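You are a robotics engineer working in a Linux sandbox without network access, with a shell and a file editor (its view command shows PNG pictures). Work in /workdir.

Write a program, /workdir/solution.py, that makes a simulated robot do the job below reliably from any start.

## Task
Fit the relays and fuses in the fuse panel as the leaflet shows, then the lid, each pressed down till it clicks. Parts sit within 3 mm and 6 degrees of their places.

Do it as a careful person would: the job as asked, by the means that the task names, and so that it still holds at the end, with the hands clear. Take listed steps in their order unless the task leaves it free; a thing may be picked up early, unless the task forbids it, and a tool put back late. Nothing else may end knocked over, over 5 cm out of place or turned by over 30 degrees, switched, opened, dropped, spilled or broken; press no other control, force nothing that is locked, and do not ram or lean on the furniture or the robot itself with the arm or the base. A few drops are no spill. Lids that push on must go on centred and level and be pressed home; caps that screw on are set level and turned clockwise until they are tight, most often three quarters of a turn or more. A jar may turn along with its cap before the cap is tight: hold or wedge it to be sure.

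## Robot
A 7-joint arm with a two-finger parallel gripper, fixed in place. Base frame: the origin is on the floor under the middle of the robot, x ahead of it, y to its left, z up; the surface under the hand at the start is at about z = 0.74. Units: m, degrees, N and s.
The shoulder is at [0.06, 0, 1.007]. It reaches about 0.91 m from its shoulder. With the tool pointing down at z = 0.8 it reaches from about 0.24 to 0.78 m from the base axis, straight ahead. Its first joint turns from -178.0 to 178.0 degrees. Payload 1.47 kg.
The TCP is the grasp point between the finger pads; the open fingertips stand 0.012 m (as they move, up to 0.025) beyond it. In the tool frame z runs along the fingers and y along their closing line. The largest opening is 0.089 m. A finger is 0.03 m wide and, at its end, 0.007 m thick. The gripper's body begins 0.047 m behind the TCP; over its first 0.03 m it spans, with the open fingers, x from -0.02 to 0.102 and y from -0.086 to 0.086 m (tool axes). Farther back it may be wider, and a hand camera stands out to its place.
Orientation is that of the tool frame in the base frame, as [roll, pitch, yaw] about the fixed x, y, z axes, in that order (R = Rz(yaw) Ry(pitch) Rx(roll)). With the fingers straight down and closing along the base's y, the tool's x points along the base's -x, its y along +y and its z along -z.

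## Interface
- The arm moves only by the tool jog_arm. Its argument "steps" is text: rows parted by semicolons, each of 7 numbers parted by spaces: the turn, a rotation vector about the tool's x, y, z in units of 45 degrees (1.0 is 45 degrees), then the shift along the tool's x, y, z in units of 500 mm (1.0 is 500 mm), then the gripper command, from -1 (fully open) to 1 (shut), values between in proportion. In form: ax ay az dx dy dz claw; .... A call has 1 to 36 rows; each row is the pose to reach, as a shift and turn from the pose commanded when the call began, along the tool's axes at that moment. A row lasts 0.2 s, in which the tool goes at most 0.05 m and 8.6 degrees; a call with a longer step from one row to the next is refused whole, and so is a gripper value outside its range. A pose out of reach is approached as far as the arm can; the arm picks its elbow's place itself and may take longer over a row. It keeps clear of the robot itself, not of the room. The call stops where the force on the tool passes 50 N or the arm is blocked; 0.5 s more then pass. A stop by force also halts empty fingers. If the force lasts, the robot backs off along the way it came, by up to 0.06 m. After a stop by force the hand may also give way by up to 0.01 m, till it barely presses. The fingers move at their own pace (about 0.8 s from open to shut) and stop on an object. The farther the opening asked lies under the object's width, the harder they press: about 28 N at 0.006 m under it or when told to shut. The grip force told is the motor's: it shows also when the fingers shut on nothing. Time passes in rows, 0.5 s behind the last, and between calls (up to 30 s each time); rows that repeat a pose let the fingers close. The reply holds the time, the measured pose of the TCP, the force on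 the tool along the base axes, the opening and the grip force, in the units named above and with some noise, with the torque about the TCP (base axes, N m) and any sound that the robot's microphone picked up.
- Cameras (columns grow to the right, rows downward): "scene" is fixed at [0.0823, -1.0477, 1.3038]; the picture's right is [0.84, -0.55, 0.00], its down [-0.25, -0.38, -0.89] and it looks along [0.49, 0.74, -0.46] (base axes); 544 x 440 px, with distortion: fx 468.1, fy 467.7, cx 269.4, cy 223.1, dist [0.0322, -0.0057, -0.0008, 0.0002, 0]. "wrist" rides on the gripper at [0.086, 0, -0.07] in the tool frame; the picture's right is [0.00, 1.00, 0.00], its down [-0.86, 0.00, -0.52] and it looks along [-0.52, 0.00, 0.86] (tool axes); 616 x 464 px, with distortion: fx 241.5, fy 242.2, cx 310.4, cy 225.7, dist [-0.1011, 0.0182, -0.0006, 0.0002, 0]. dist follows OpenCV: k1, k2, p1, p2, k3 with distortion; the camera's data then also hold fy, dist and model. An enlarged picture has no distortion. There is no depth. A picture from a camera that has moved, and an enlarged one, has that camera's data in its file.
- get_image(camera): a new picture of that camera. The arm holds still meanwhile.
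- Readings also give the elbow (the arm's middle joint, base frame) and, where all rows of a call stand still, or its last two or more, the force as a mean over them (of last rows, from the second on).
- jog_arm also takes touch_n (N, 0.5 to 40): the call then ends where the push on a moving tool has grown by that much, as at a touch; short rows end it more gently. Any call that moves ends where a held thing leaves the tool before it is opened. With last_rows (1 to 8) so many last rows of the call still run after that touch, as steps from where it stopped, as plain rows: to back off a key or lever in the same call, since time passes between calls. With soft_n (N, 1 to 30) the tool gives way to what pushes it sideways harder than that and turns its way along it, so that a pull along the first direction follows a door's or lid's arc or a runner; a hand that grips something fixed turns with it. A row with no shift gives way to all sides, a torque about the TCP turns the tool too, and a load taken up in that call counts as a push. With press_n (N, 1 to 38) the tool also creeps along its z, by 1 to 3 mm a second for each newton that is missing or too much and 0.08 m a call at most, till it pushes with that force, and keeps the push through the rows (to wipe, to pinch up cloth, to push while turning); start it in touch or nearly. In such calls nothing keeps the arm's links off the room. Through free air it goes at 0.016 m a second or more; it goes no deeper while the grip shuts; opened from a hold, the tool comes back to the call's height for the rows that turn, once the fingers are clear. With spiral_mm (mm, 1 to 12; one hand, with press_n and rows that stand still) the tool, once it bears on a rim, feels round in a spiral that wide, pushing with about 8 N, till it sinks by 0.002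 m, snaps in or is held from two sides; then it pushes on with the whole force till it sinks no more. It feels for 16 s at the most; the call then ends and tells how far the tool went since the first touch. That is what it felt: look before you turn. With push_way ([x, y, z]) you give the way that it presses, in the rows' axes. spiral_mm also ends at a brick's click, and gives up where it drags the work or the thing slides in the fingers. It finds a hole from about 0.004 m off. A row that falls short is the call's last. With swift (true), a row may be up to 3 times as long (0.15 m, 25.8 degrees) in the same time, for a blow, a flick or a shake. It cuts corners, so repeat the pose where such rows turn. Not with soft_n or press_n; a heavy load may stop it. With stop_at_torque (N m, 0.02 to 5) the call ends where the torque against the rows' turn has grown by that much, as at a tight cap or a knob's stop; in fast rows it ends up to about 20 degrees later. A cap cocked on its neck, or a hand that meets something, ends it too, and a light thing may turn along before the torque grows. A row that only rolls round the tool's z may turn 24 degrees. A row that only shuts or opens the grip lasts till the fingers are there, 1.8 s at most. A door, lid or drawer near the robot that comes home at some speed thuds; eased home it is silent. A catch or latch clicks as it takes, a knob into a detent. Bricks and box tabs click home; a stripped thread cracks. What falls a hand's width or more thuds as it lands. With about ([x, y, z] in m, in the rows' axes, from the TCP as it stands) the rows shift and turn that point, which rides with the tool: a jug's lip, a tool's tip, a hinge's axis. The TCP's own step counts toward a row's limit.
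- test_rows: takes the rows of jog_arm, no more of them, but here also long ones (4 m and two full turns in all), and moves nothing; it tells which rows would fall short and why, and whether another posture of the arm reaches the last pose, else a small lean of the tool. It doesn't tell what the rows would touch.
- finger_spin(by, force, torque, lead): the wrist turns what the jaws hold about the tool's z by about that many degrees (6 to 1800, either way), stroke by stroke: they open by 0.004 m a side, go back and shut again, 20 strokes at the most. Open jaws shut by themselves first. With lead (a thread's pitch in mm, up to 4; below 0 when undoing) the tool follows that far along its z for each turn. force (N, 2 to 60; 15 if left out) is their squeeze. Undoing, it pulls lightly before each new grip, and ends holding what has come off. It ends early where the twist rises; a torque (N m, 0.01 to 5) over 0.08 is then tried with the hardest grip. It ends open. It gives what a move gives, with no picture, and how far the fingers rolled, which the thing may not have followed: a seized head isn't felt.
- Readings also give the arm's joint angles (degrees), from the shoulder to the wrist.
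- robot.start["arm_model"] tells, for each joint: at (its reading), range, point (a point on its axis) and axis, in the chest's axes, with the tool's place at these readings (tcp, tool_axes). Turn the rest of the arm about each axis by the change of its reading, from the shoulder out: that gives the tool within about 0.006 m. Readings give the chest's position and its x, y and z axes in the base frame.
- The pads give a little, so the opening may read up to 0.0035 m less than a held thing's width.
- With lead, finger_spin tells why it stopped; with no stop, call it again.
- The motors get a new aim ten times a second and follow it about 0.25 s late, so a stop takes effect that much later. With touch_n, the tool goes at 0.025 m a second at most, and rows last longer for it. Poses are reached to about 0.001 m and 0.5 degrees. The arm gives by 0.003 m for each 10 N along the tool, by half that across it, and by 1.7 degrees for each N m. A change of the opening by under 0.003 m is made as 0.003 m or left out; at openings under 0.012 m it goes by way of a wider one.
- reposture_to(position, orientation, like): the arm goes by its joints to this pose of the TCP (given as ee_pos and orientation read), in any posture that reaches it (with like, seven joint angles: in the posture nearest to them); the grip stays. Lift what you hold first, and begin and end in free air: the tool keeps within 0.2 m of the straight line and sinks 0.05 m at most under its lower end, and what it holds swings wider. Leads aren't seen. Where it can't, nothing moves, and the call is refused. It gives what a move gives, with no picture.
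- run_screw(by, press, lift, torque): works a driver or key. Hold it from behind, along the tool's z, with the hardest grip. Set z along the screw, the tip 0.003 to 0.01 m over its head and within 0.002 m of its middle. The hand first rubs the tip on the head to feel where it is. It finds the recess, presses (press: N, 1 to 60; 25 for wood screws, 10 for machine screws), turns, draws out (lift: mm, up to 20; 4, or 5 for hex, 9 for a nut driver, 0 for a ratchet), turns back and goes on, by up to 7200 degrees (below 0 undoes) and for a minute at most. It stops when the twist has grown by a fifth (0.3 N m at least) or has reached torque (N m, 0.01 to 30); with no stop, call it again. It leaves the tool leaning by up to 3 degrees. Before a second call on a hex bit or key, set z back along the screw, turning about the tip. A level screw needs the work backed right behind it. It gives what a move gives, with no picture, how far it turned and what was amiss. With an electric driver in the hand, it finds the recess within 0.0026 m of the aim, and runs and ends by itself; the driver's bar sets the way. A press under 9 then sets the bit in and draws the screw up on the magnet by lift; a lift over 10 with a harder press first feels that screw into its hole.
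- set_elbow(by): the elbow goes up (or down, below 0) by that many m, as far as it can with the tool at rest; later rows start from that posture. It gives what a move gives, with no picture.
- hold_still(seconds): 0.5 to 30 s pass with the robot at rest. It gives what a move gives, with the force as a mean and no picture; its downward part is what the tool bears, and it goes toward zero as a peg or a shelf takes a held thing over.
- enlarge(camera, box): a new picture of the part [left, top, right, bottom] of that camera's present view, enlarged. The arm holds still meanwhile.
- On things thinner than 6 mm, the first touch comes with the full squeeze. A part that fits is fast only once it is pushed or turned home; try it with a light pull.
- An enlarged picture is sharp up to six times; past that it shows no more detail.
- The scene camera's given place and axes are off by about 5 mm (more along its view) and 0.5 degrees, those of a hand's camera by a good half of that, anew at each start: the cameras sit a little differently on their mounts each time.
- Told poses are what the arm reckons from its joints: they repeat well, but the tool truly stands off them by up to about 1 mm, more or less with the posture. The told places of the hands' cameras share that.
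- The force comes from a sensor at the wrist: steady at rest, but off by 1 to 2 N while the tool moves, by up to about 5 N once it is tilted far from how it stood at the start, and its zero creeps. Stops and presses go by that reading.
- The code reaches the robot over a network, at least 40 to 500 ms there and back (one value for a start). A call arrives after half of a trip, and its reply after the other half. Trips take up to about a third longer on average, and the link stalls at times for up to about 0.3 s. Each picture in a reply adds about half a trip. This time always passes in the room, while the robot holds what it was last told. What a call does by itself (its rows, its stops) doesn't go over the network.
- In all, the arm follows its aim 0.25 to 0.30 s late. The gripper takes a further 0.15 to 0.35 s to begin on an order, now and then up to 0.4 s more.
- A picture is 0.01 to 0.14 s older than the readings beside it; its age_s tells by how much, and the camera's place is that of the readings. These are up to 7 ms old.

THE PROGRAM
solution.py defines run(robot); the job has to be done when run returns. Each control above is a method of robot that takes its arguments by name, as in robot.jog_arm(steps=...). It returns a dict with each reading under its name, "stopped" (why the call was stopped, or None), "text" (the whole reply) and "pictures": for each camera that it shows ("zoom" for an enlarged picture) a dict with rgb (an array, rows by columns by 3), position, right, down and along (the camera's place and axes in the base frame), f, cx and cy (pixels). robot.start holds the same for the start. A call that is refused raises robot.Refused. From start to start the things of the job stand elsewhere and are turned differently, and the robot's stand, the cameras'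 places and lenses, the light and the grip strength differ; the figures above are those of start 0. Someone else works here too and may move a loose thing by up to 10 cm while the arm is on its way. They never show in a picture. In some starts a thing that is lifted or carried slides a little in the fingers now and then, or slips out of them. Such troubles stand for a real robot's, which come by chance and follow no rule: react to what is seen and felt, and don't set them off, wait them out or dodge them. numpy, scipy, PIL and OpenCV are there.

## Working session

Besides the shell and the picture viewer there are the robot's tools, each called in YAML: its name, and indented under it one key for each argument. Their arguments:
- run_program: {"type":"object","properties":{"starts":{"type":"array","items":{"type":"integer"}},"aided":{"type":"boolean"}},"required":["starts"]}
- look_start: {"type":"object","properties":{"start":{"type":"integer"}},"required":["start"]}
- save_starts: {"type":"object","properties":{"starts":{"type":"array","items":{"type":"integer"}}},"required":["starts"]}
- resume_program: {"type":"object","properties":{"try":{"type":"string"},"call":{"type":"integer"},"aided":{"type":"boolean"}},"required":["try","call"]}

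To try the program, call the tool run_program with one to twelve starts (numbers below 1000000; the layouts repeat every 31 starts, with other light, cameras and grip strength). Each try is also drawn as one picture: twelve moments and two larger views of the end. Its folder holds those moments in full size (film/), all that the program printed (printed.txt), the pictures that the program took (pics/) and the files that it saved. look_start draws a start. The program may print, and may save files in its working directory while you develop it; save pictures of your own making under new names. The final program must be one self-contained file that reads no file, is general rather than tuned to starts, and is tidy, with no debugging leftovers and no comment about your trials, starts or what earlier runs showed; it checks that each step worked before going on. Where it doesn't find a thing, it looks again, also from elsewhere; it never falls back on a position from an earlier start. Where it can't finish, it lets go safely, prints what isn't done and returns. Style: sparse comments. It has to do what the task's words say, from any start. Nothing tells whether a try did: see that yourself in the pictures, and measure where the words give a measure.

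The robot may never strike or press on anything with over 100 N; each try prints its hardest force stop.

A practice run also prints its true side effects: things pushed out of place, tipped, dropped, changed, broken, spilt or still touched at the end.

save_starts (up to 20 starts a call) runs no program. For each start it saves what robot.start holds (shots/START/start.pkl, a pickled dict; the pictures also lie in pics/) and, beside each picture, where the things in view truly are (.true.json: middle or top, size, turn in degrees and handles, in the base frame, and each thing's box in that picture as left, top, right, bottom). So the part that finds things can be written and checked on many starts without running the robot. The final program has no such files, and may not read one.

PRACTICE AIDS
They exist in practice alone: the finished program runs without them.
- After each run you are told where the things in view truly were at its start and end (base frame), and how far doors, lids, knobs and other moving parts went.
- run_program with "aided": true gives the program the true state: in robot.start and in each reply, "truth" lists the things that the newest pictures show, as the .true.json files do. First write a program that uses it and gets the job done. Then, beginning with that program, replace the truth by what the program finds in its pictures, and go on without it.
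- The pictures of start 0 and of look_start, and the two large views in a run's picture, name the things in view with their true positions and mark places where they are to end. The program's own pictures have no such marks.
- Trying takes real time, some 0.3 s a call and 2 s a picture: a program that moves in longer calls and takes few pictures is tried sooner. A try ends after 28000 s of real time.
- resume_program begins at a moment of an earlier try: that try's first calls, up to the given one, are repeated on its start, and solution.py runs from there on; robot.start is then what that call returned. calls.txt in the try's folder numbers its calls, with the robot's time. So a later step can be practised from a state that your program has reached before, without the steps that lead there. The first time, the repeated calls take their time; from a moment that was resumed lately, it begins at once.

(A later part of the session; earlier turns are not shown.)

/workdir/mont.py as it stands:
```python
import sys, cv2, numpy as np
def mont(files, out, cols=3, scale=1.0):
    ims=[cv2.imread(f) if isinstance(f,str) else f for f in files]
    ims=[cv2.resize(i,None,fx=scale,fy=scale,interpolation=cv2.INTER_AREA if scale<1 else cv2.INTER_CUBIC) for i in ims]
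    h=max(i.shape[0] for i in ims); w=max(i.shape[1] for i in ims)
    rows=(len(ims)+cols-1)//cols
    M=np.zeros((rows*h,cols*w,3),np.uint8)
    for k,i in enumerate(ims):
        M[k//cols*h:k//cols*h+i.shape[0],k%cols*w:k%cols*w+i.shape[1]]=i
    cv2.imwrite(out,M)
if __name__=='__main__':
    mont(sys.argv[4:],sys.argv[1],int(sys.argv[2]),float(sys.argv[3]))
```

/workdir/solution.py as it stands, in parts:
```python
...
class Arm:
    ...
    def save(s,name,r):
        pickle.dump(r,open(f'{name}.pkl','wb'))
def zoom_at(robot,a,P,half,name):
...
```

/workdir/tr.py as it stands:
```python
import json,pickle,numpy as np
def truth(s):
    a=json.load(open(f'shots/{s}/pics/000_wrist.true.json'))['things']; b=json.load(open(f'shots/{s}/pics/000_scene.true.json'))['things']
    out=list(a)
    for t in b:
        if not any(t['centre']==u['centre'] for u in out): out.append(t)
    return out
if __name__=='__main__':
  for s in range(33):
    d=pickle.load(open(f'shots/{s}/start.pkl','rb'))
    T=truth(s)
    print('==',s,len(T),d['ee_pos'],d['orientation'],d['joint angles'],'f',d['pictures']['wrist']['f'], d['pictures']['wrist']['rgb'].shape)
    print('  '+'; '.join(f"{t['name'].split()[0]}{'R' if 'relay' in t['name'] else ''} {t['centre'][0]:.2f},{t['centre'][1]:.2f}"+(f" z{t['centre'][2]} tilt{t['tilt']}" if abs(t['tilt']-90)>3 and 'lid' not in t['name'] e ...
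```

View /workdir/v/a.png

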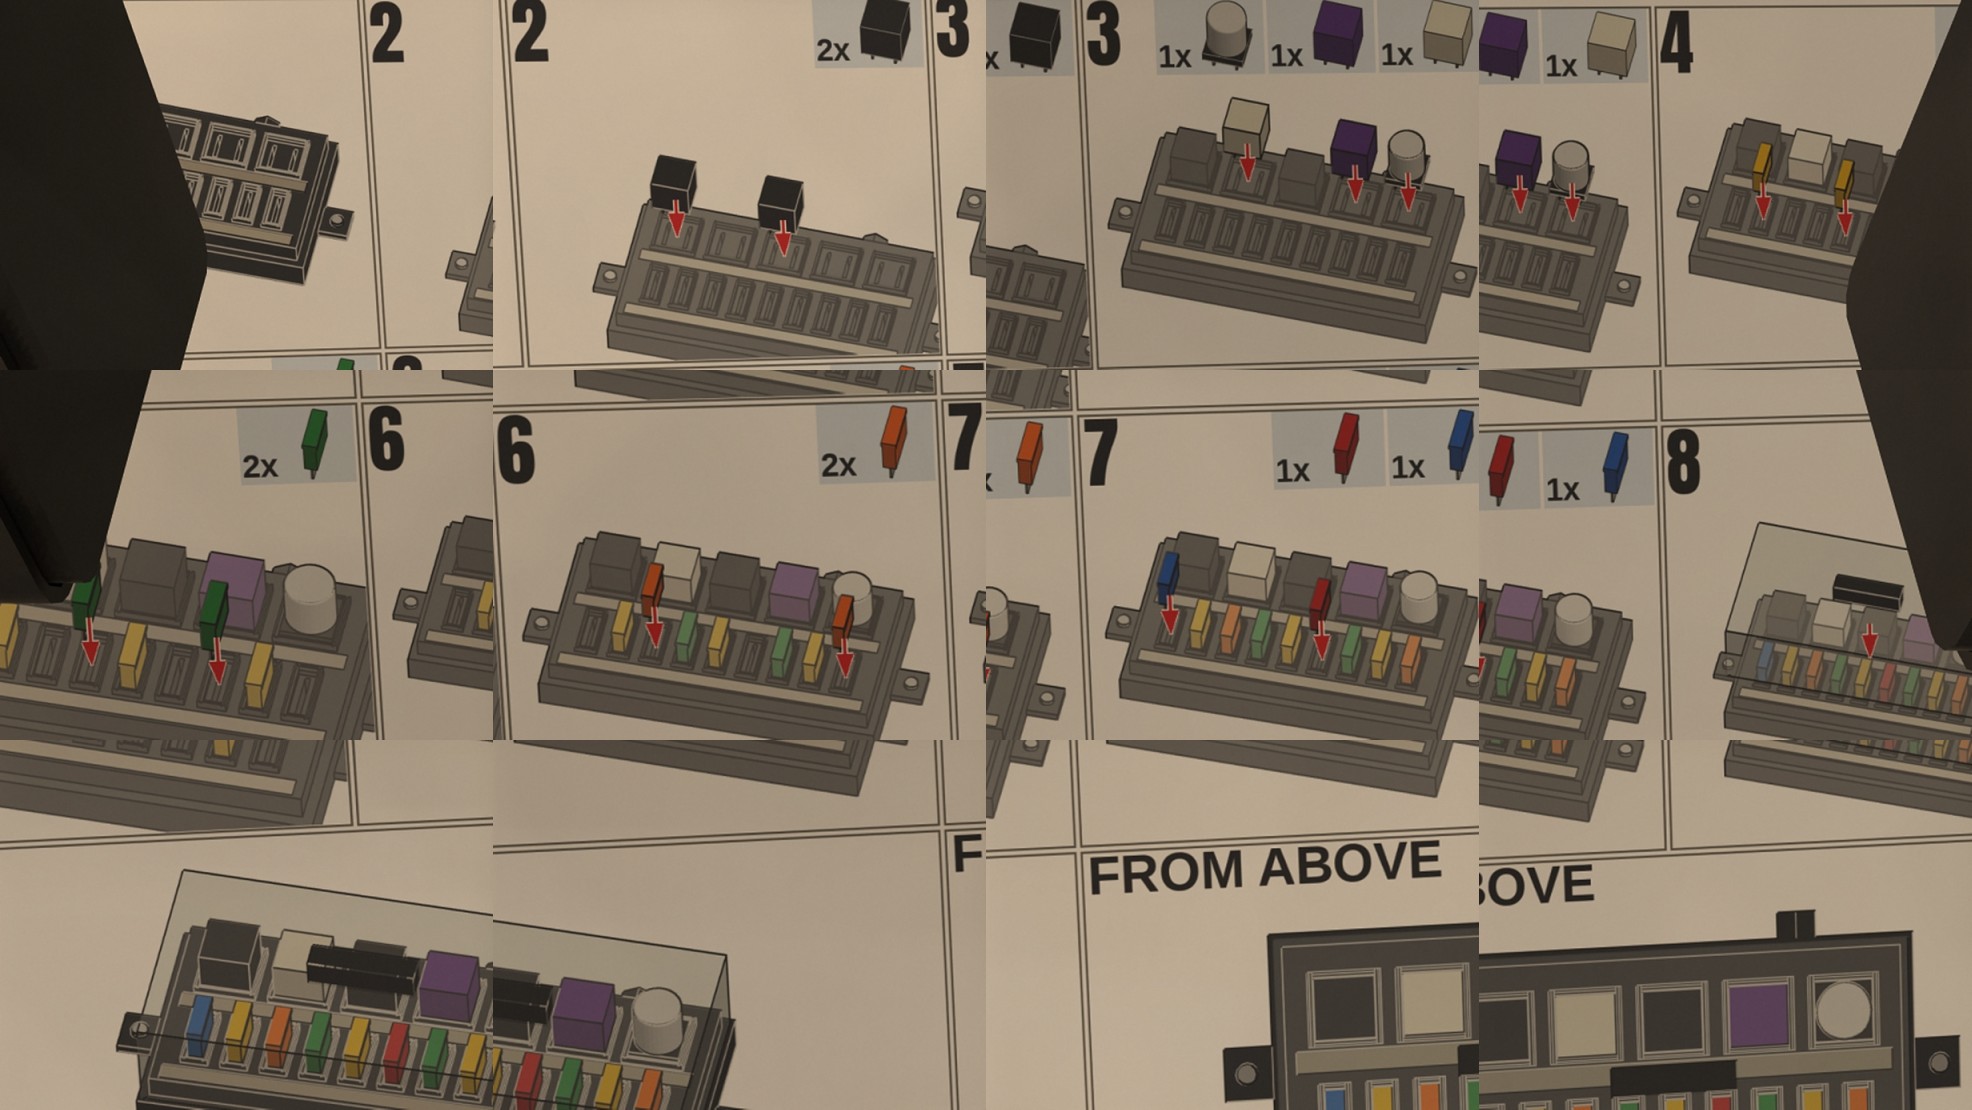

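View /workdir/v/b.png

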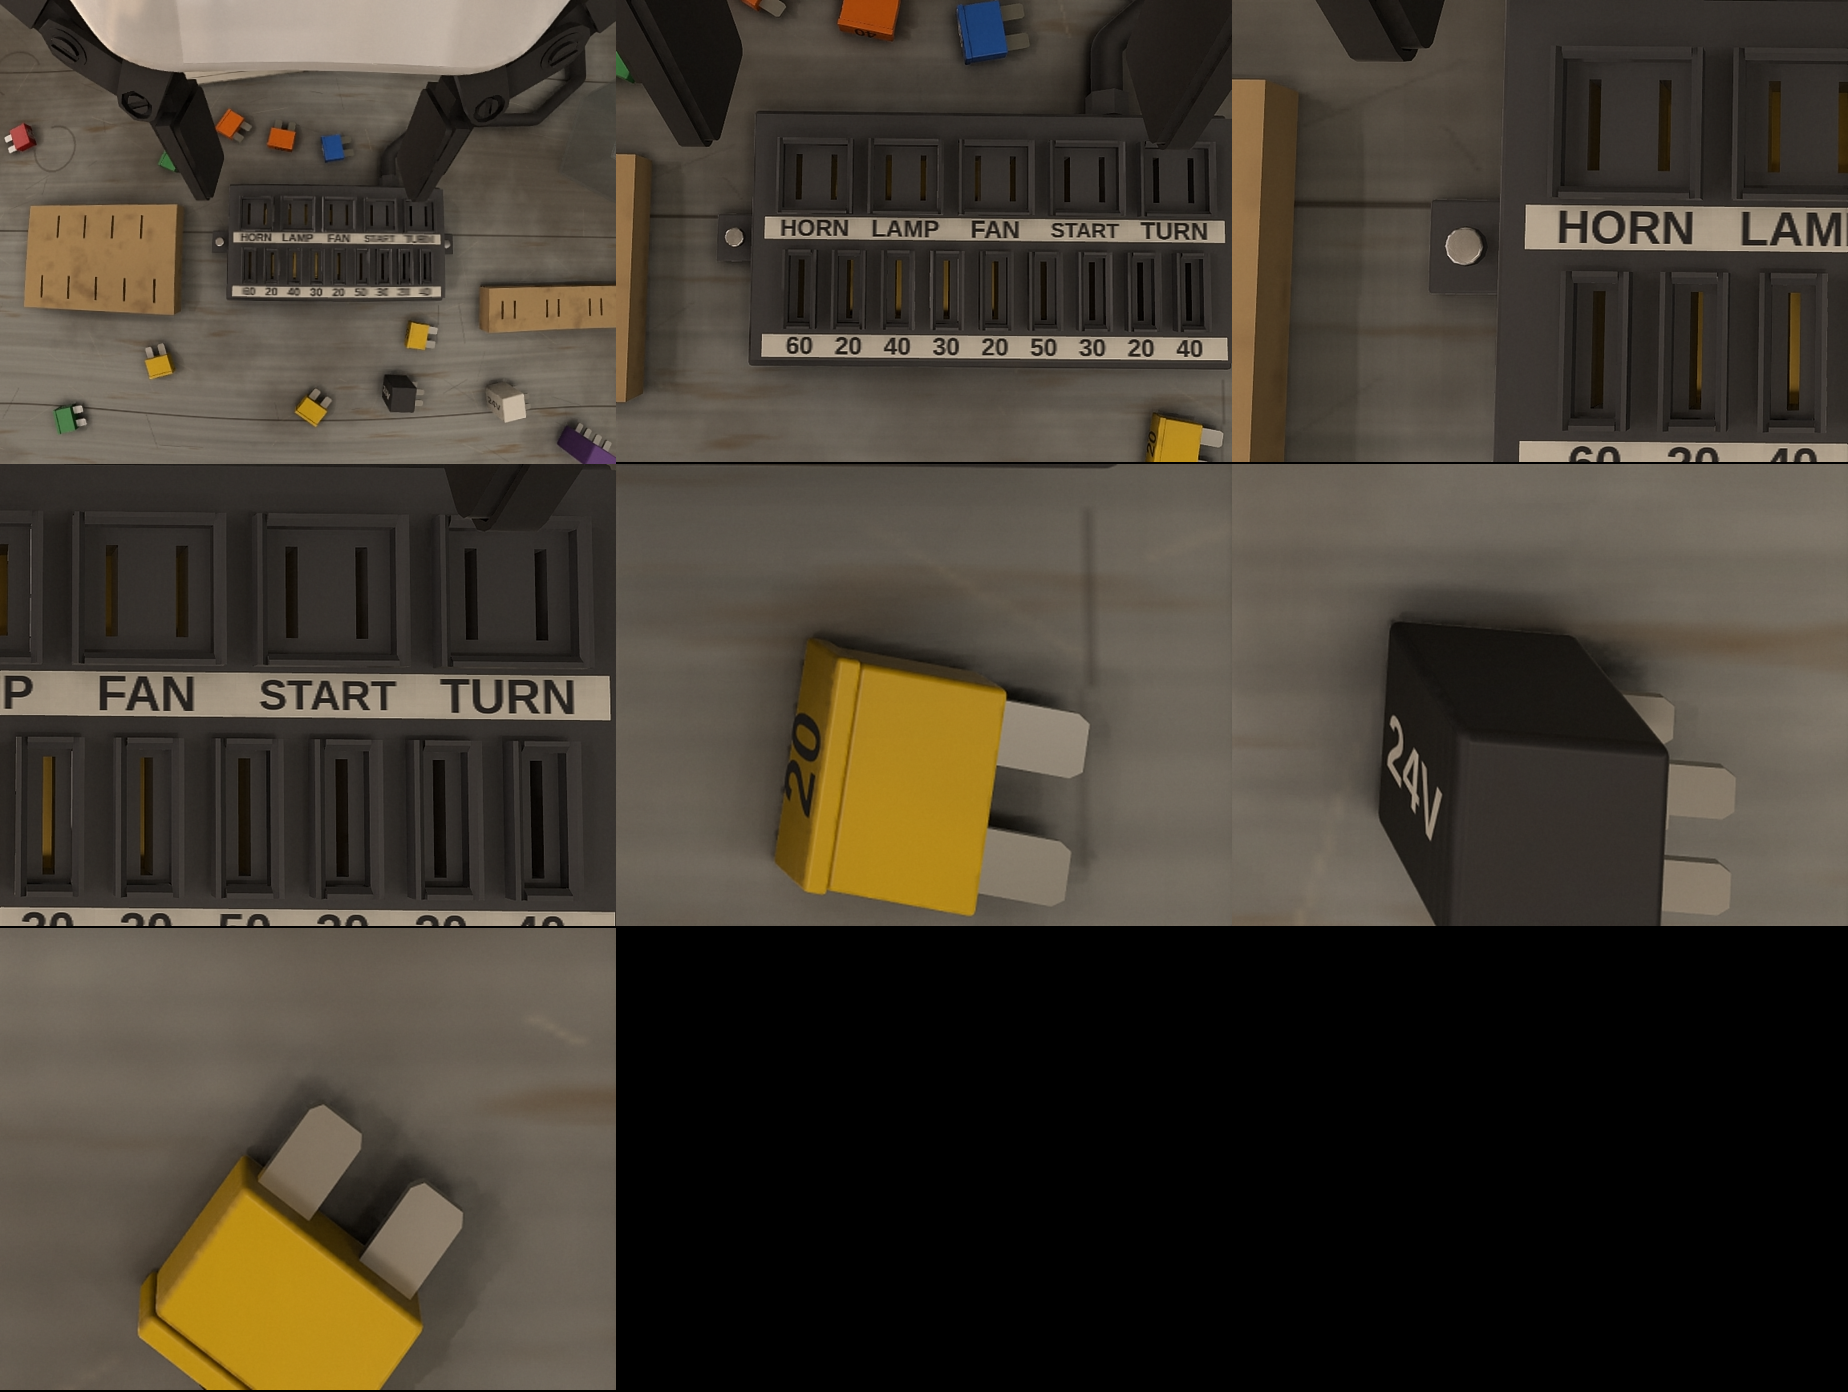

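```bash
cd /workdir
python3 - <<'E'
import pickle,numpy as np
from scipy.spatial.transform import Rotation as Rot
for s in range(0,33,3):
    d=pickle.load(open(f'shots/{s}/start.pkl','rb')); w=d['pictures']['wrist']
    R=Rot.from_euler('xyz',d['orientation'],degrees=True).as_matrix()
    print(s,d['chest position'],d['arm_model']['point'][0],d['width'],w['f'],w['fy'],w['cx'],w['cy'],w['dist'],np.round(R.T@(w['position']-d['ee_pos']),4),np.round(R.T@w['along'],3))
E
mkdir -p src; cat > src/a_base.py <<'E'
"""Fit the relays, the fuses and the lid of the fuse panel."""
import itertools

import cv2
import numpy as np
from scipy.spatial.transform import Rotation

MM = 0.001
EX, EY, EZ = np.eye(3)


# ---------------------------------------------------------------- geometry

def skew(v):
    return np.array([[0.0, -v[2], v[1]], [v[2], 0.0, -v[0]], [-v[1], v[0], 0.0]])


def rotation(vector):
    angle = np.sqrt(vector[0] ** 2 + vector[1] ** 2 + vector[2] ** 2)
    if angle < 1e-12:
        return np.eye(3)
    k = skew(np.asarray(vector) / angle)
    return np.eye(3) + np.sin(angle) * k + (1 - np.cos(angle)) * k @ k


def rotvec(matrix):
    return Rotation.from_matrix(matrix).as_rotvec()


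def pose(position=(0, 0, 0), matrix=None):
    out = np.eye(4)
    out[:3, 3] = position
    if matrix is not None:
        out[:3, :3] = matrix
    return out


def shift(x=0.0, y=0.0, z=0.0):
    return pose((x, y, z))


def turn(axis, degrees):
    return pose(matrix=rotation(np.asarray(axis) * np.radians(degrees)))


def inverse(t):
    return pose(-t[:3, :3].T @ t[:3, 3], t[:3, :3].T)


def apply(t, points):
    return np.asarray(points) @ t[:3, :3].T + t[:3, 3]


def unit(v):
    return np.asarray(v) / max(np.linalg.norm(v), 1e-12)


def heading(v):
    return np.degrees(np.arctan2(v[1], v[0]))


def wrap(degrees, period=360.0):
    return (degrees + period / 2) % period - period / 2


def gap(a, b):
    """Distance and angle in degrees between two poses."""
    cosine = (np.trace(a[:3, :3].T @ b[:3, :3]) - 1) / 2
    return np.linalg.norm(a[:3, 3] - b[:3, 3]), np.degrees(np.arccos(np.clip(cosine, -1, 1)))


def blend(a, b, share):
    step = rotvec(a[:3, :3].T @ b[:3, :3])
    return pose(a[:3, 3] + share * (b[:3, 3] - a[:3, 3]), a[:3, :3] @ rotation(share * step))


def tool_down(position, yaw, lean=0.0):
    """Fingers down, camera toward `yaw`; a positive lean lifts the camera's side."""
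    return pose(position) @ turn(EZ, yaw) @ turn(EY, -lean) @ turn(EX, 180)


# -------------------------------------------------------------- kinematics

class Kinematics:
    def __init__(self, start):
        model = start["arm_model"]
        chest = pose(start["chest position"], np.array(start["chest axes"]).T)
        self.at = np.radians(model["at"])
        self.low, self.high = np.radians(model["range"]).T
        self.points = apply(chest, model["point"])
        self.axes = np.array([unit(chest[:3, :3] @ a) for a in model["axis"]])
        tool = Rotation.from_matrix(np.array(model["tool_axes"]).T).as_matrix()
        self.tool = chest @ pose(model["tcp"], tool)
        self.shoulder = self.points[0]
        self.cross = np.array([skew(a) for a in self.axes])
        self.cross2 = self.cross @ self.cross

    def forward(self, q):
        """Tool pose, and each joint's point and axis."""
        d = (q - self.at)[:, None, None]
        turns = np.eye(3) + np.sin(d) * self.cross + (1 - np.cos(d)) * self.cross2
        r, t = np.eye(3), np.zeros(3)
        points, axes = np.empty((7, 3)), np.empty((7, 3))
        for i in range(7):
            points[i], axes[i] = r @ self.points[i] + t, r @ self.axes[i]
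            r = r @ turns[i]
            t = points[i] - r @ self.points[i]
        return pose(t, r) @ self.tool, points, axes

    def solve(self, target, seed, rounds=40):
        """Joint angles near the seed that reach the target, or None."""
        q = np.array(seed, float)
        margin = np.radians(4)
        low, high = self.low + margin, self.high - margin
        low[3] = np.radians(27)
        for _ in range(rounds):
            tool, points, axes = self.forward(q)
            miss = np.r_[target[:3, 3] - tool[:3, 3], 0.3 * rotvec(target[:3, :3] @ tool[:3, :3].T)]
            if miss @ miss < 1e-7:
                return q
            jac = np.vstack([np.cross(axes, tool[:3, 3] - points).T, 0.3 * axes.T])
            free = np.array([1, 1, 0.3, 1, 1, 1, 1.0])
            for _ in range(2):
                step = free * (jac.T @ np.linalg.solve((jac * free) @ jac.T + 1e-4 * np.eye(6), miss))
                stuck = ((q <= low) & (step < 0)) | ((q >= high) & (step > 0))
                if not stuck.any():
                    break
                free[stuck] = 0
            q = np.clip(q + step * min(1, 0.5 / max(np.abs(step).max(), 1e-9)), low, high)
        return None

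    def postures(self, target):
        """Elbow-up postures that reach the target, the roomiest first."""
        wrist = apply(target, (0, 0, -0.247)) - self.shoulder
        reach = np.linalg.norm(wrist)
        if reach > 0.73:
            return []
        bearing = heading(wrist)
        last = wrap(bearing - heading(target[:3, 0] + 0.01 * target[:3, 2]))
        arm = np.interp(reach, [0.3, 0.5, 0.7], [-15, 15, 55]), np.interp(reach, [0.3, 0.5, 0.7], [130, 95, 40])
        found = []
        for roll in [last] + [last - 360 * np.sign(last)] * bool(abs(last) > 110):
            seed = np.radians([bearing, arm[0], 0, arm[1], 0, 70, np.clip(roll, -160, 160)])
            q = self.solve(target, seed)
            if q is not None and abs(q[2]) < np.radians(60):
                found.append(q)
        return sorted(found, key=lambda q: -self.room(q))

    def room(self, q):
        return np.degrees(np.minimum(q - self.low, self.high - q).min())
E
cat > t1.py <<'E'
exec(open('src/a_base.py').read())
import pickle,time
d=pickle.load(open('shots/0/start.pkl','rb')); K=Kinematics(d)
for s in (2,4,7,21):
    e=pickle.load(open(f'shots/{s}/start.pkl','rb'))
    print(np.round(K.forward(np.radians(e['joint angles']))[0][:3,3]-e['ee_pos'],4))
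for j4 in range(0,45,5):
    T,p,a=K.forward(np.radians([0,60,0,j4,0,70,0])); print(j4,np.linalg.norm(p[4]-p[0]).round(4),end='; ')
print()
t=time.time()
for P,yaw,lean in [((.6,0,.8),0,0),((.6,0,.8),90,0),((.6,0,.8),180,0),((.6,0,.8),170,0),((.55,.3,.78),-90,65),((.55,.3,.78),90,65),((.55,-.3,.78),90,65),((.55,-.3,.78),-90,65),((.45,0,.78),0,65),((.67,.59,.77),44,50),((.4,0,.77),0,-25),((.4,0,.77),90,-25),((.4,0,.77),175,-25)]:
    print(P,yaw,lean,[np.degrees(q).round().tolist() for q in K.postures(tool_down(P,yaw,lean))])
print(time.time()-t)
E
python3 t1.py
```

```text
0 [-0.0002, -0.0, 1.007] [0.06, 0.0, 0.0] 0.0887 241.5 242.2 310.4 225.7 [-0.1011  0.0182 -0.0006  0.0002  0.    ] [ 0.0869  0.0003 -0.0706] [-0.515 -0.     0.857]
3 [-0.0, 0.0, 1.007] [0.06, 0.0, 0.0] 0.0888 241.5 242.2 310.4 225.7 [-0.1011  0.0182 -0.0006  0.0002  0.    ] [ 0.0866  0.0001 -0.0707] [-0.517 -0.     0.856]
6 [0.0, -0.0002, 1.007] [0.06, 0.0, 0.0] 0.0888 241.5 242.2 310.4 225.7 [-0.1011  0.0182 -0.0006  0.0002  0.    ] [ 0.0866  0.0004 -0.0706] [-0.518  0.     0.856]
9 [-0.0002, -0.0001, 1.007] [0.06, 0.0, 0.0] 0.0888 241.5 242.2 310.4 225.7 [-0.1011  0.0182 -0.0006  0.0002  0.    ] [ 0.0866  0.0004 -0.0705] [-0.517 -0.     0.856]
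12 [-0.0002, 0.0, 1.0072] [0.06, 0.0, 0.0] 0.0888 241.5 242.2 310.4 225.7 [-0.1011  0.0182 -0.0006  0.0002  0.    ] [ 0.0855  0.0002 -0.0703] [-0.517 -0.     0.856]
15 [0.0001, 0.0001, 1.0071] [0.06, 0.0, 0.0] 0.0888 241.5 242.2 310.4 225.7 [-0.1011  0.0182 -0.0006  0.0002  0.    ] [ 0.0866  0.0005 -0.0707] [-0.518 -0.002  0.855]
18 [0.0001, -0.0, 1.0069] [0.06, 0.0, 0.0] 0.0888 241.5 242.2 310.4 225.7 [-0.1011  0.0182 -0.0006  0.0002  0.    ] [ 0.0858 -0.0005 -0.0707] [-0.517 -0.001  0.856]
21 [-0.0, -0.0001, 1.007] [0.06, 0.0, 0.0] 0.0887 241.5 242.2 310.4 225.7 [-0.1011  0.0182 -0.0006  0.0002  0.    ] [ 0.0859 -0.0003 -0.0704] [-0.518 -0.     0.856]
24 [-0.0, -0.0001, 1.0068] [0.06, 0.0, 0.0] 0.0888 241.5 242.2 310.4 225.7 [-0.1011  0.0182 -0.0006  0.0002  0.    ] [ 0.086   0.0008 -0.0706] [-0.518 -0.001  0.856]
27 [0.0, 0.0001, 1.007] [0.06, 0.0, 0.0] 0.0888 241.5 242.2 310.4 225.7 [-0.1011  0.0182 -0.0006  0.0002  0.    ] [ 0.0857  0.0002 -0.0707] [-0.516  0.001  0.856]
30 [0.0, -0.0001, 1.0071] [0.06, 0.0, 0.0] 0.0889 241.5 242.2 310.4 225.7 [-0.1011  0.0182 -0.0006  0.0002  0.    ] [ 0.0855 -0.0002 -0.0707] [-0.515 -0.     0.857]
[0.0005 0.0002 0.0002]
[-0.0001 -0.0003  0.    ]
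[-0.0006 -0.0002 -0.0005]
[-0.0007  0.0007  0.0004]
0 0.636; 5 0.641; 10 0.6448; 15 0.6473; 20 0.6486; 25 0.6487; 30 0.6476; 35 0.6453; 40 0.6417; 
(0.6, 0, 0.8) 0 0 [[-0.0, 26.0, -0.0, 112.0, -0.0, 42.0, -0.0]]
(0.6, 0, 0.8) 90 0 [[-0.0, 26.0, -0.0, 112.0, -0.0, 42.0, -90.0]]
(0.6, 0, 0.8) 180 0 [[-24.0, 29.0, 26.0, 111.0, -18.0, 44.0, -168.0], [24.0, 29.0, -26.0, 111.0, 17.0, 44.0, 168.0]]
(0.6, 0, 0.8) 170 0 [[38.0, 34.0, -42.0, 110.0, 30.0, 48.0, 170.0], [-1.0, 26.0, 1.0, 112.0, -0.0, 42.0, -170.0]]
(0.55, 0.3, 0.78) -90 65 []
(0.55, 0.3, 0.78) 90 65 [[4.0, 39.0, 11.0, 112.0, 84.0, 57.0, -147.0]]
(0.55, -0.3, 0.78) 90 65 []
(0.55, -0.3, 0.78) -90 65 [[-4.0, 39.0, -11.0, 112.0, -84.0, 57.0, 147.0]]
(0.45, 0, 0.78) 0 65 [[74.0, 96.0, -54.0, 164.0, 11.0, -91.0, 85.0]]
(0.67, 0.59, 0.77) 44 50 [[44.0, 76.0, -0.0, 54.0, -0.0, 1.0, 0.0]]
(0.4, 0, 0.77) 0 -25 [[-0.0, 15.0, -0.0, 133.0, -0.0, 57.0, -0.0]]
(0.4, 0, 0.77) 90 -25 [[10.0, 5.0, 1.0, 150.0, -42.0, 38.0, -43.0]]
(0.4, 0, 0.77) 175 -25 [[58.0, 4.0, -56.0, 173.0, -1.0, -21.0, -171.0], [-29.0, 4.0, 38.0, 173.0, 22.0, -21.0, 171.0]]
0.05586123466491699
```

```bash
cd /workdir; cat > explore.py <<'E'

import pickle
class X:
    def __init__(s,robot):
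        s.r=robot; s.last=robot.start; s.g=-1; s.K=Kinematics(robot.start); s.n=0; s.log=[]
    @property
    def T(s): return pose(s.last['ee_pos'],Rotation.from_euler('xyz',s.last['orientation'],degrees=True).as_matrix())
    def say(s,tag=''):
        l=s.last; extra=[x for x in l['text'].split('\n') if x.split(':')[0] not in ('time','ee_pos','orientation','ft_force','moment','width','grip_force','joint angles','elbow','chest position','chest axes',"joints allow a turn about the tool's z of")]
        print(tag,'t',l['time'],l['ee_pos'],l['orientation'],'F',l['ft_force'],'w',l['width'],l['grip_force'],'stop',l['stopped'],extra)
    def go(s,T,w=None,step=0.04,hold=1,**kw):
        if w is not None: s.g=float(np.clip(1-2*w/0.089,-1,1))
        D=inverse(s.T)@T; d=D[:3,3]; rv=np.degrees(rotvec(D[:3,:3]))
        n=int(max(1,np.ceil(np.linalg.norm(d)/step),np.ceil(np.linalg.norm(rv)/8)))
        rows=';'.join(' '.join(f'{v:.5f}' for v in [*(rv*min(k,n)/n/45),*(d*min(k,n)/n/.5),s.g]) for k in range(1,n+1+hold))
        s.last=s.r.jog_arm(steps=rows,**kw); return s.last
    def grip(s,w):
        s.g=float(np.clip(1-2*w/0.089,-1,1))
        s.last=s.r.jog_arm(steps=f'0 0 0 0 0 0 {s.g:.4f}'); return s.last
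    def jump(s,T):
        qs=s.K.postures(T)
        s.last=s.r.reposture_to(position=[float(x) for x in T[:3,3]],orientation=[float(x) for x in Rotation.from_matrix(T[:3,:3]).as_euler('xyz',degrees=True)],like=[float(x) for x in np.degrees(qs[0])])
        return qs[0]
    def zoom(s,P,half,name,cam='wrist'):
        if cam=='wrist':
            C=s.T@pose((0.086,0,-0.07),np.array([[0,1,0],[-0.8568,0,-0.5155],[-0.5155,0,0.8568]]).T); f,cx,cy,k1,k2,W,H=241.5,310.4,225.7,-.1011,.0182,616,464
        else:
            p=s.r.start['pictures']['scene']; C=pose(p['position'],np.array([p['right'],p['down'],p['along']]).T); f,cx,cy=p['f'],p['cx'],p['cy']; k1,k2=p['dist'][:2]; H,W=p['rgb'].shape[:2]
        d=apply(inverse(C),P); x,y=d[:2]/d[2]; r2=x*x+y*y; k=1+k1*r2+k2*r2*r2
        u=cx+f*x*k; v=cy+f*y*k; h=max(half/d[2]*f,20)
        box=[int(np.clip(u-h,0,W-20)),int(np.clip(v-h*.75,0,H-20)),int(np.clip(u+h,20,W)),int(np.clip(v+h*.75,20,H))]
        r=s.r.enlarge(camera=cam,box=box); r['box']=box; s.save(name,r); return r
    def pic(s,name,cam='wrist'):
        r=s.r.get_image(camera=cam); s.save(name,r); return r
    def save(s,name,r):
        pickle.dump(r,open(f'{name}.pkl','wb'))
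def aim(P,dist,yaw,lean):
    T=tool_down((0,0,0),yaw,lean)
    T[:3,3]=np.array(P)-T[:3,:3]@(np.array([0.086,0,-0.07])+dist*np.array([-0.5155,0,0.8568])); return T
E
cat src/a_base.py explore.py > solution.py; cat >> solution.py <<'E'
def run(robot):
    x=X(robot)
    P=np.array([0.605,-0.065,0.765])
    k=0
    for yaw,lean,d in [(0,15,.22),(0,-10,.22),(90,0,.2),(90,25,.25),(-90,0,.2),(-90,25,.25),(45,0,.28),(-45,10,.28),(150,0,.22),(-150,0,.22)]:
        T=aim(P,d,yaw,lean); q=x.jump(T); x.say(); print(np.degrees(q).round(),x.last['joint angles'],gap(T,x.T))
        x.last=robot.hold_still(seconds=0.5); print(gap(T,x.T))
        x.zoom(P,0.14,f'p{k}'); 
        if k in (0,2,4,8):
            x.zoom(P+[0,.06,0],0.07,f'p{k}a'); x.zoom(P-[0,.06,0],0.07,f'p{k}b')
        if k in (0,8): x.pic(f'w{k}')
        k+=1
    for nm,P,h in [('fr',(0.59,0.15,0.75),0.11),('rr',(0.54,-0.40,0.75),0.16),('lid',(0.708,-0.523,0.777),0.16)]:
        for j,(yaw,lean) in enumerate([(0,20),(90,10),(-90,15)] if nm!='lid' else [(-40,35),(-90,45),(10,50)]):
            T=aim(P,0.25 if nm!='lid' else .27,yaw,lean)
            if not x.K.postures(T): print('no',nm,j); continue
            x.jump(T); x.last=robot.hold_still(seconds=0.5); x.zoom(P,h,f'{nm}{j}')
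    for nm,P in [('fl',(0.564,-0.617,0.754)),('pu',(0.366,-0.405,0.754)),('wh',(0.424,-0.305,0.754)),('ye',(0.422,-0.079,0.744))]:
        for j,(yaw,lean) in enumerate([(-45,31),(-120,10),(30,10)]):
            T=aim(P,0.2,yaw,lean)
            if not x.K.postures(T): print('no',nm,j); continue
            x.jump(T); x.last=robot.hold_still(seconds=0.5); x.zoom(P,0.045,f'{nm}{j}')
    for j,(yaw,w) in enumerate([(-33,0.089),(57,0.089),(57,0.03),(57,0.0)]):
        T=tool_down((0.35,-0.55,0.95),yaw); x.jump(T); x.grip(w); x.say()
        x.zoom(T[:3,3]+[0,0,0.09],0.2,f'hand{j}','scene'); x.zoom(T[:3,3]+[0,0,0.02],0.09,f'handz{j}','scene'); x.pic(f'handw{j}')
E
```

```text
(no output)
```

run_program:
  starts: [0]
  aided: true

```text
start 0: the program ran to its end; ended at 148 s after 117 calls; force stops 0; side effects: none; picture: runs/006_start0/film.png
truly, at the start (base frame, m): blue sixty amp fuse middle [0.715, -0.103, 0.744], turned -80.0 degrees; yellow twenty amp fuse middle [0.501, -0.2, 0.744], turned -100.0 degrees; orange forty amp fuse middle [0.739, 0.018, 0.744], turned -123.0 degrees; green thirty amp fuse middle [0.7, 0.084, 0.744], turned -114.0 degrees; yellow twenty amp fuse middle [0.469, 0.1, 0.744], turned 17.0 degrees; red fifty amp fuse middle [0.734, 0.307, 0.744], turned 115.0 degrees; green thirty amp fuse middle [0.391, 0.213, 0.744], turned -75.0 degrees; yellow twenty amp fuse middle [0.422, -0.079, 0.744], turned -36.0 degrees; orange forty amp fuse middle [0.73, -0.039, 0.744], turned -11.0 degrees; black relay middle [0.441, -0.176, 0.754], turned -94.0 degrees; white relay middle [0.424, -0.305, 0.754], turned -81.0 degrees; black relay middle [0.412, -0.567, 0.754], turned -133.0 degrees; purple relay middle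 [0.366, -0.405, 0.754], turned -31.0 degrees; flasher relay middle [0.564, -0.617, 0.754], turned -115.0 degrees; panel lid middle [0.708, -0.523, 0.777], turned -114.0 degrees
truly, at the end (base frame, m): blue sixty amp fuse middle [0.715, -0.103, 0.744], turned -80.0 degrees; yellow twenty amp fuse middle [0.501, -0.2, 0.744], turned -100.0 degrees; yellow twenty amp fuse middle [0.469, 0.1, 0.744], turned 17.0 degrees; green thirty amp fuse middle [0.391, 0.213, 0.744], turned -75.0 degrees; yellow twenty amp fuse middle [0.422, -0.079, 0.744], turned -36.0 degrees; black relay middle [0.441, -0.176, 0.754], turned -94.0 degrees; white relay middle [0.424, -0.305, 0.754], turned -81.0 degrees; black relay middle [0.412, -0.567, 0.754], turned -133.0 degrees; purple relay middle [0.366, -0.405, 0.754], turned -31.0 degrees; flasher relay middle [0.564, -0.617, 0.754], turned -115.0 degrees; panel lid middle [0.708, -0.523, 0.777], turned -114.0 degrees
np.float64(0.22697133045074425))
 t 19.5 [0.6053, -0.0819, 0.8662] [-180.0, -0.3, -89.9] F [-0.2, 0.1, 0.1] w 0.0887 0.0 stop None []
[ -9.  22.  -0. 106.   0.  53.  81.] [-6.4, 21.5, -2.2, 106.1, 0.7, 52.4, 81.0] (np.float64(0.00039446165846631807), np.float64(0.31622772989256615))
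(np.float64(0.0003655133376499272), np.float64(0.22360677504773452))
 t 22.3 [0.6052, -0.0432, 0.9141] [179.8, -24.8, -89.9] F [0.0, 0.3, -0.1] w 0.0887 0.1 stop None []
[  8.  19.  -4. 104. -27.  62. 108.] [10.5, 19.0, -6.7, 103.7, -25.7, 62.0, 107.2] (np.float64(0.00045267609791419325), np.float64(0.2704782796966134))
(np.float64(0.0002447411758088765), np.float64(0.34565223788850197))
 t 27.4 [0.6461, -0.0238, 0.9348] [180.0, -0.2, 45.0] F [0.1, 0.2, 0.1] w 0.0887 0.1 stop None []
[ -2.  24.  -0.  91.  -0.  65. -47.] [-2.7, 23.8, 0.3, 90.9, 0.0, 65.1, -47.4] (np.float64(0.00019202464931403494), np.float64(0.19999999999616758))
(np.float64(0.00019066080630150334), np.float64(0.19999999999616758))
 t 31.2 [0.6249, -0.085, 0.9422] [-179.8, -10.0, -45.1] F [0.1, 0.3, 0.0] w 0.0887 0.0 stop None []
[ -5.  15.  -1. 105.  -7.  53.  43.] [-3.8, 14.8, -3.0, 104.8, -6.7, 52.6, 42.1] (np.float64(0.00037228321212747514), np.float64(0.2074947301658381))
(np.float64(0.0002779034524470225), np.float64(0.22360677504447465))
 t 37.1 [0.5813, -0.0516, 0.8835] [180.0, 0.1, 150.1] F [0.1, 0.2, 0.1] w 0.0887 0.1 stop None []
[  -6.   15.   -0.  112.   -0.   53. -156.] [-8.2, 15.3, 2.7, 111.9, -1.0, 52.7, -155.1] (np.float64(0.0003073540946996364), np.float64(0.14142134726121763))
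(np.float64(0.00020848630537432123), np.float64(0.14142134726121763))
 t 45.4 [0.5816, -0.0792, 0.8833] [179.8, 0.0, -150.1] F [-0.1, 0.3, 0.0] w 0.0887 0.0 stop None []
[ -9.  16.  -0. 111.  -0.  53. 141.] [-5.8, 16.1, -3.1, 110.8, 1.3, 53.2, 140.5] (np.float64(0.0006304921333113949), np.float64(0.2236067750379549))
(np.float64(0.0006304921333113949), np.float64(0.19999999999981224))
no fl 1
no fl 2
 t 137.8 [0.3496, -0.5501, 0.9501] [-179.9, 0.0, -32.8] F [0.2, 0.1, -0.3] w 0.0887 0.0 stop None ['mean force: [0.15, 0.18, -0.29]']
 t 141.6 [0.3499, -0.55, 0.9501] [-180.0, -0.1, 57.0] F [0.3, 0.3, -0.3] w 0.0887 0.0 stop None ['mean force: [0.3, 0.23, -0.31]']
 t 144.5 [0.3499, -0.5499, 0.9501] [-180.0, -0.1, 57.0] F [0.3, 0.3, -0.4] w 0.0296 0.0 stop None ['mean force: [0.3, 0.24, -0.37]']
 t 147.1 [0.3499, -0.5499, 0.9501] [-180.0, -0.1, 57.0] F [0.3, 0.2, -0.3] w 0.0 23.0 stop None ['mean force: [0.33, 0.2, -0.32]']
```

```bash
cd /workdir; cat > dev.py <<'E'
import pickle,cv2,numpy as np,glob
from mont import mont
def P(run,n): return pickle.load(open(f'{glob.glob(f"runs/{run}*")[0]}/{n}.pkl','rb'))
def L(run,n): return cv2.cvtColor(list(P(run,n)['pictures'].values())[0]['rgb'],cv2.COLOR_RGB2BGR)
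E
python3 - <<'E'
from dev import *
mont([L('006',k) for k in 'hand0 hand1 handz0 handz1 handz2 handz3 handw1 handw2 handw3'.split()],'v/a.png',3,1)
mont([L('006',k) for k in 'p0 p2 p8 fr0 fr1 rr0 lid0 lid1 lid2'.split()],'v/b.png',3,1)
E
```

```text
(no output)
```

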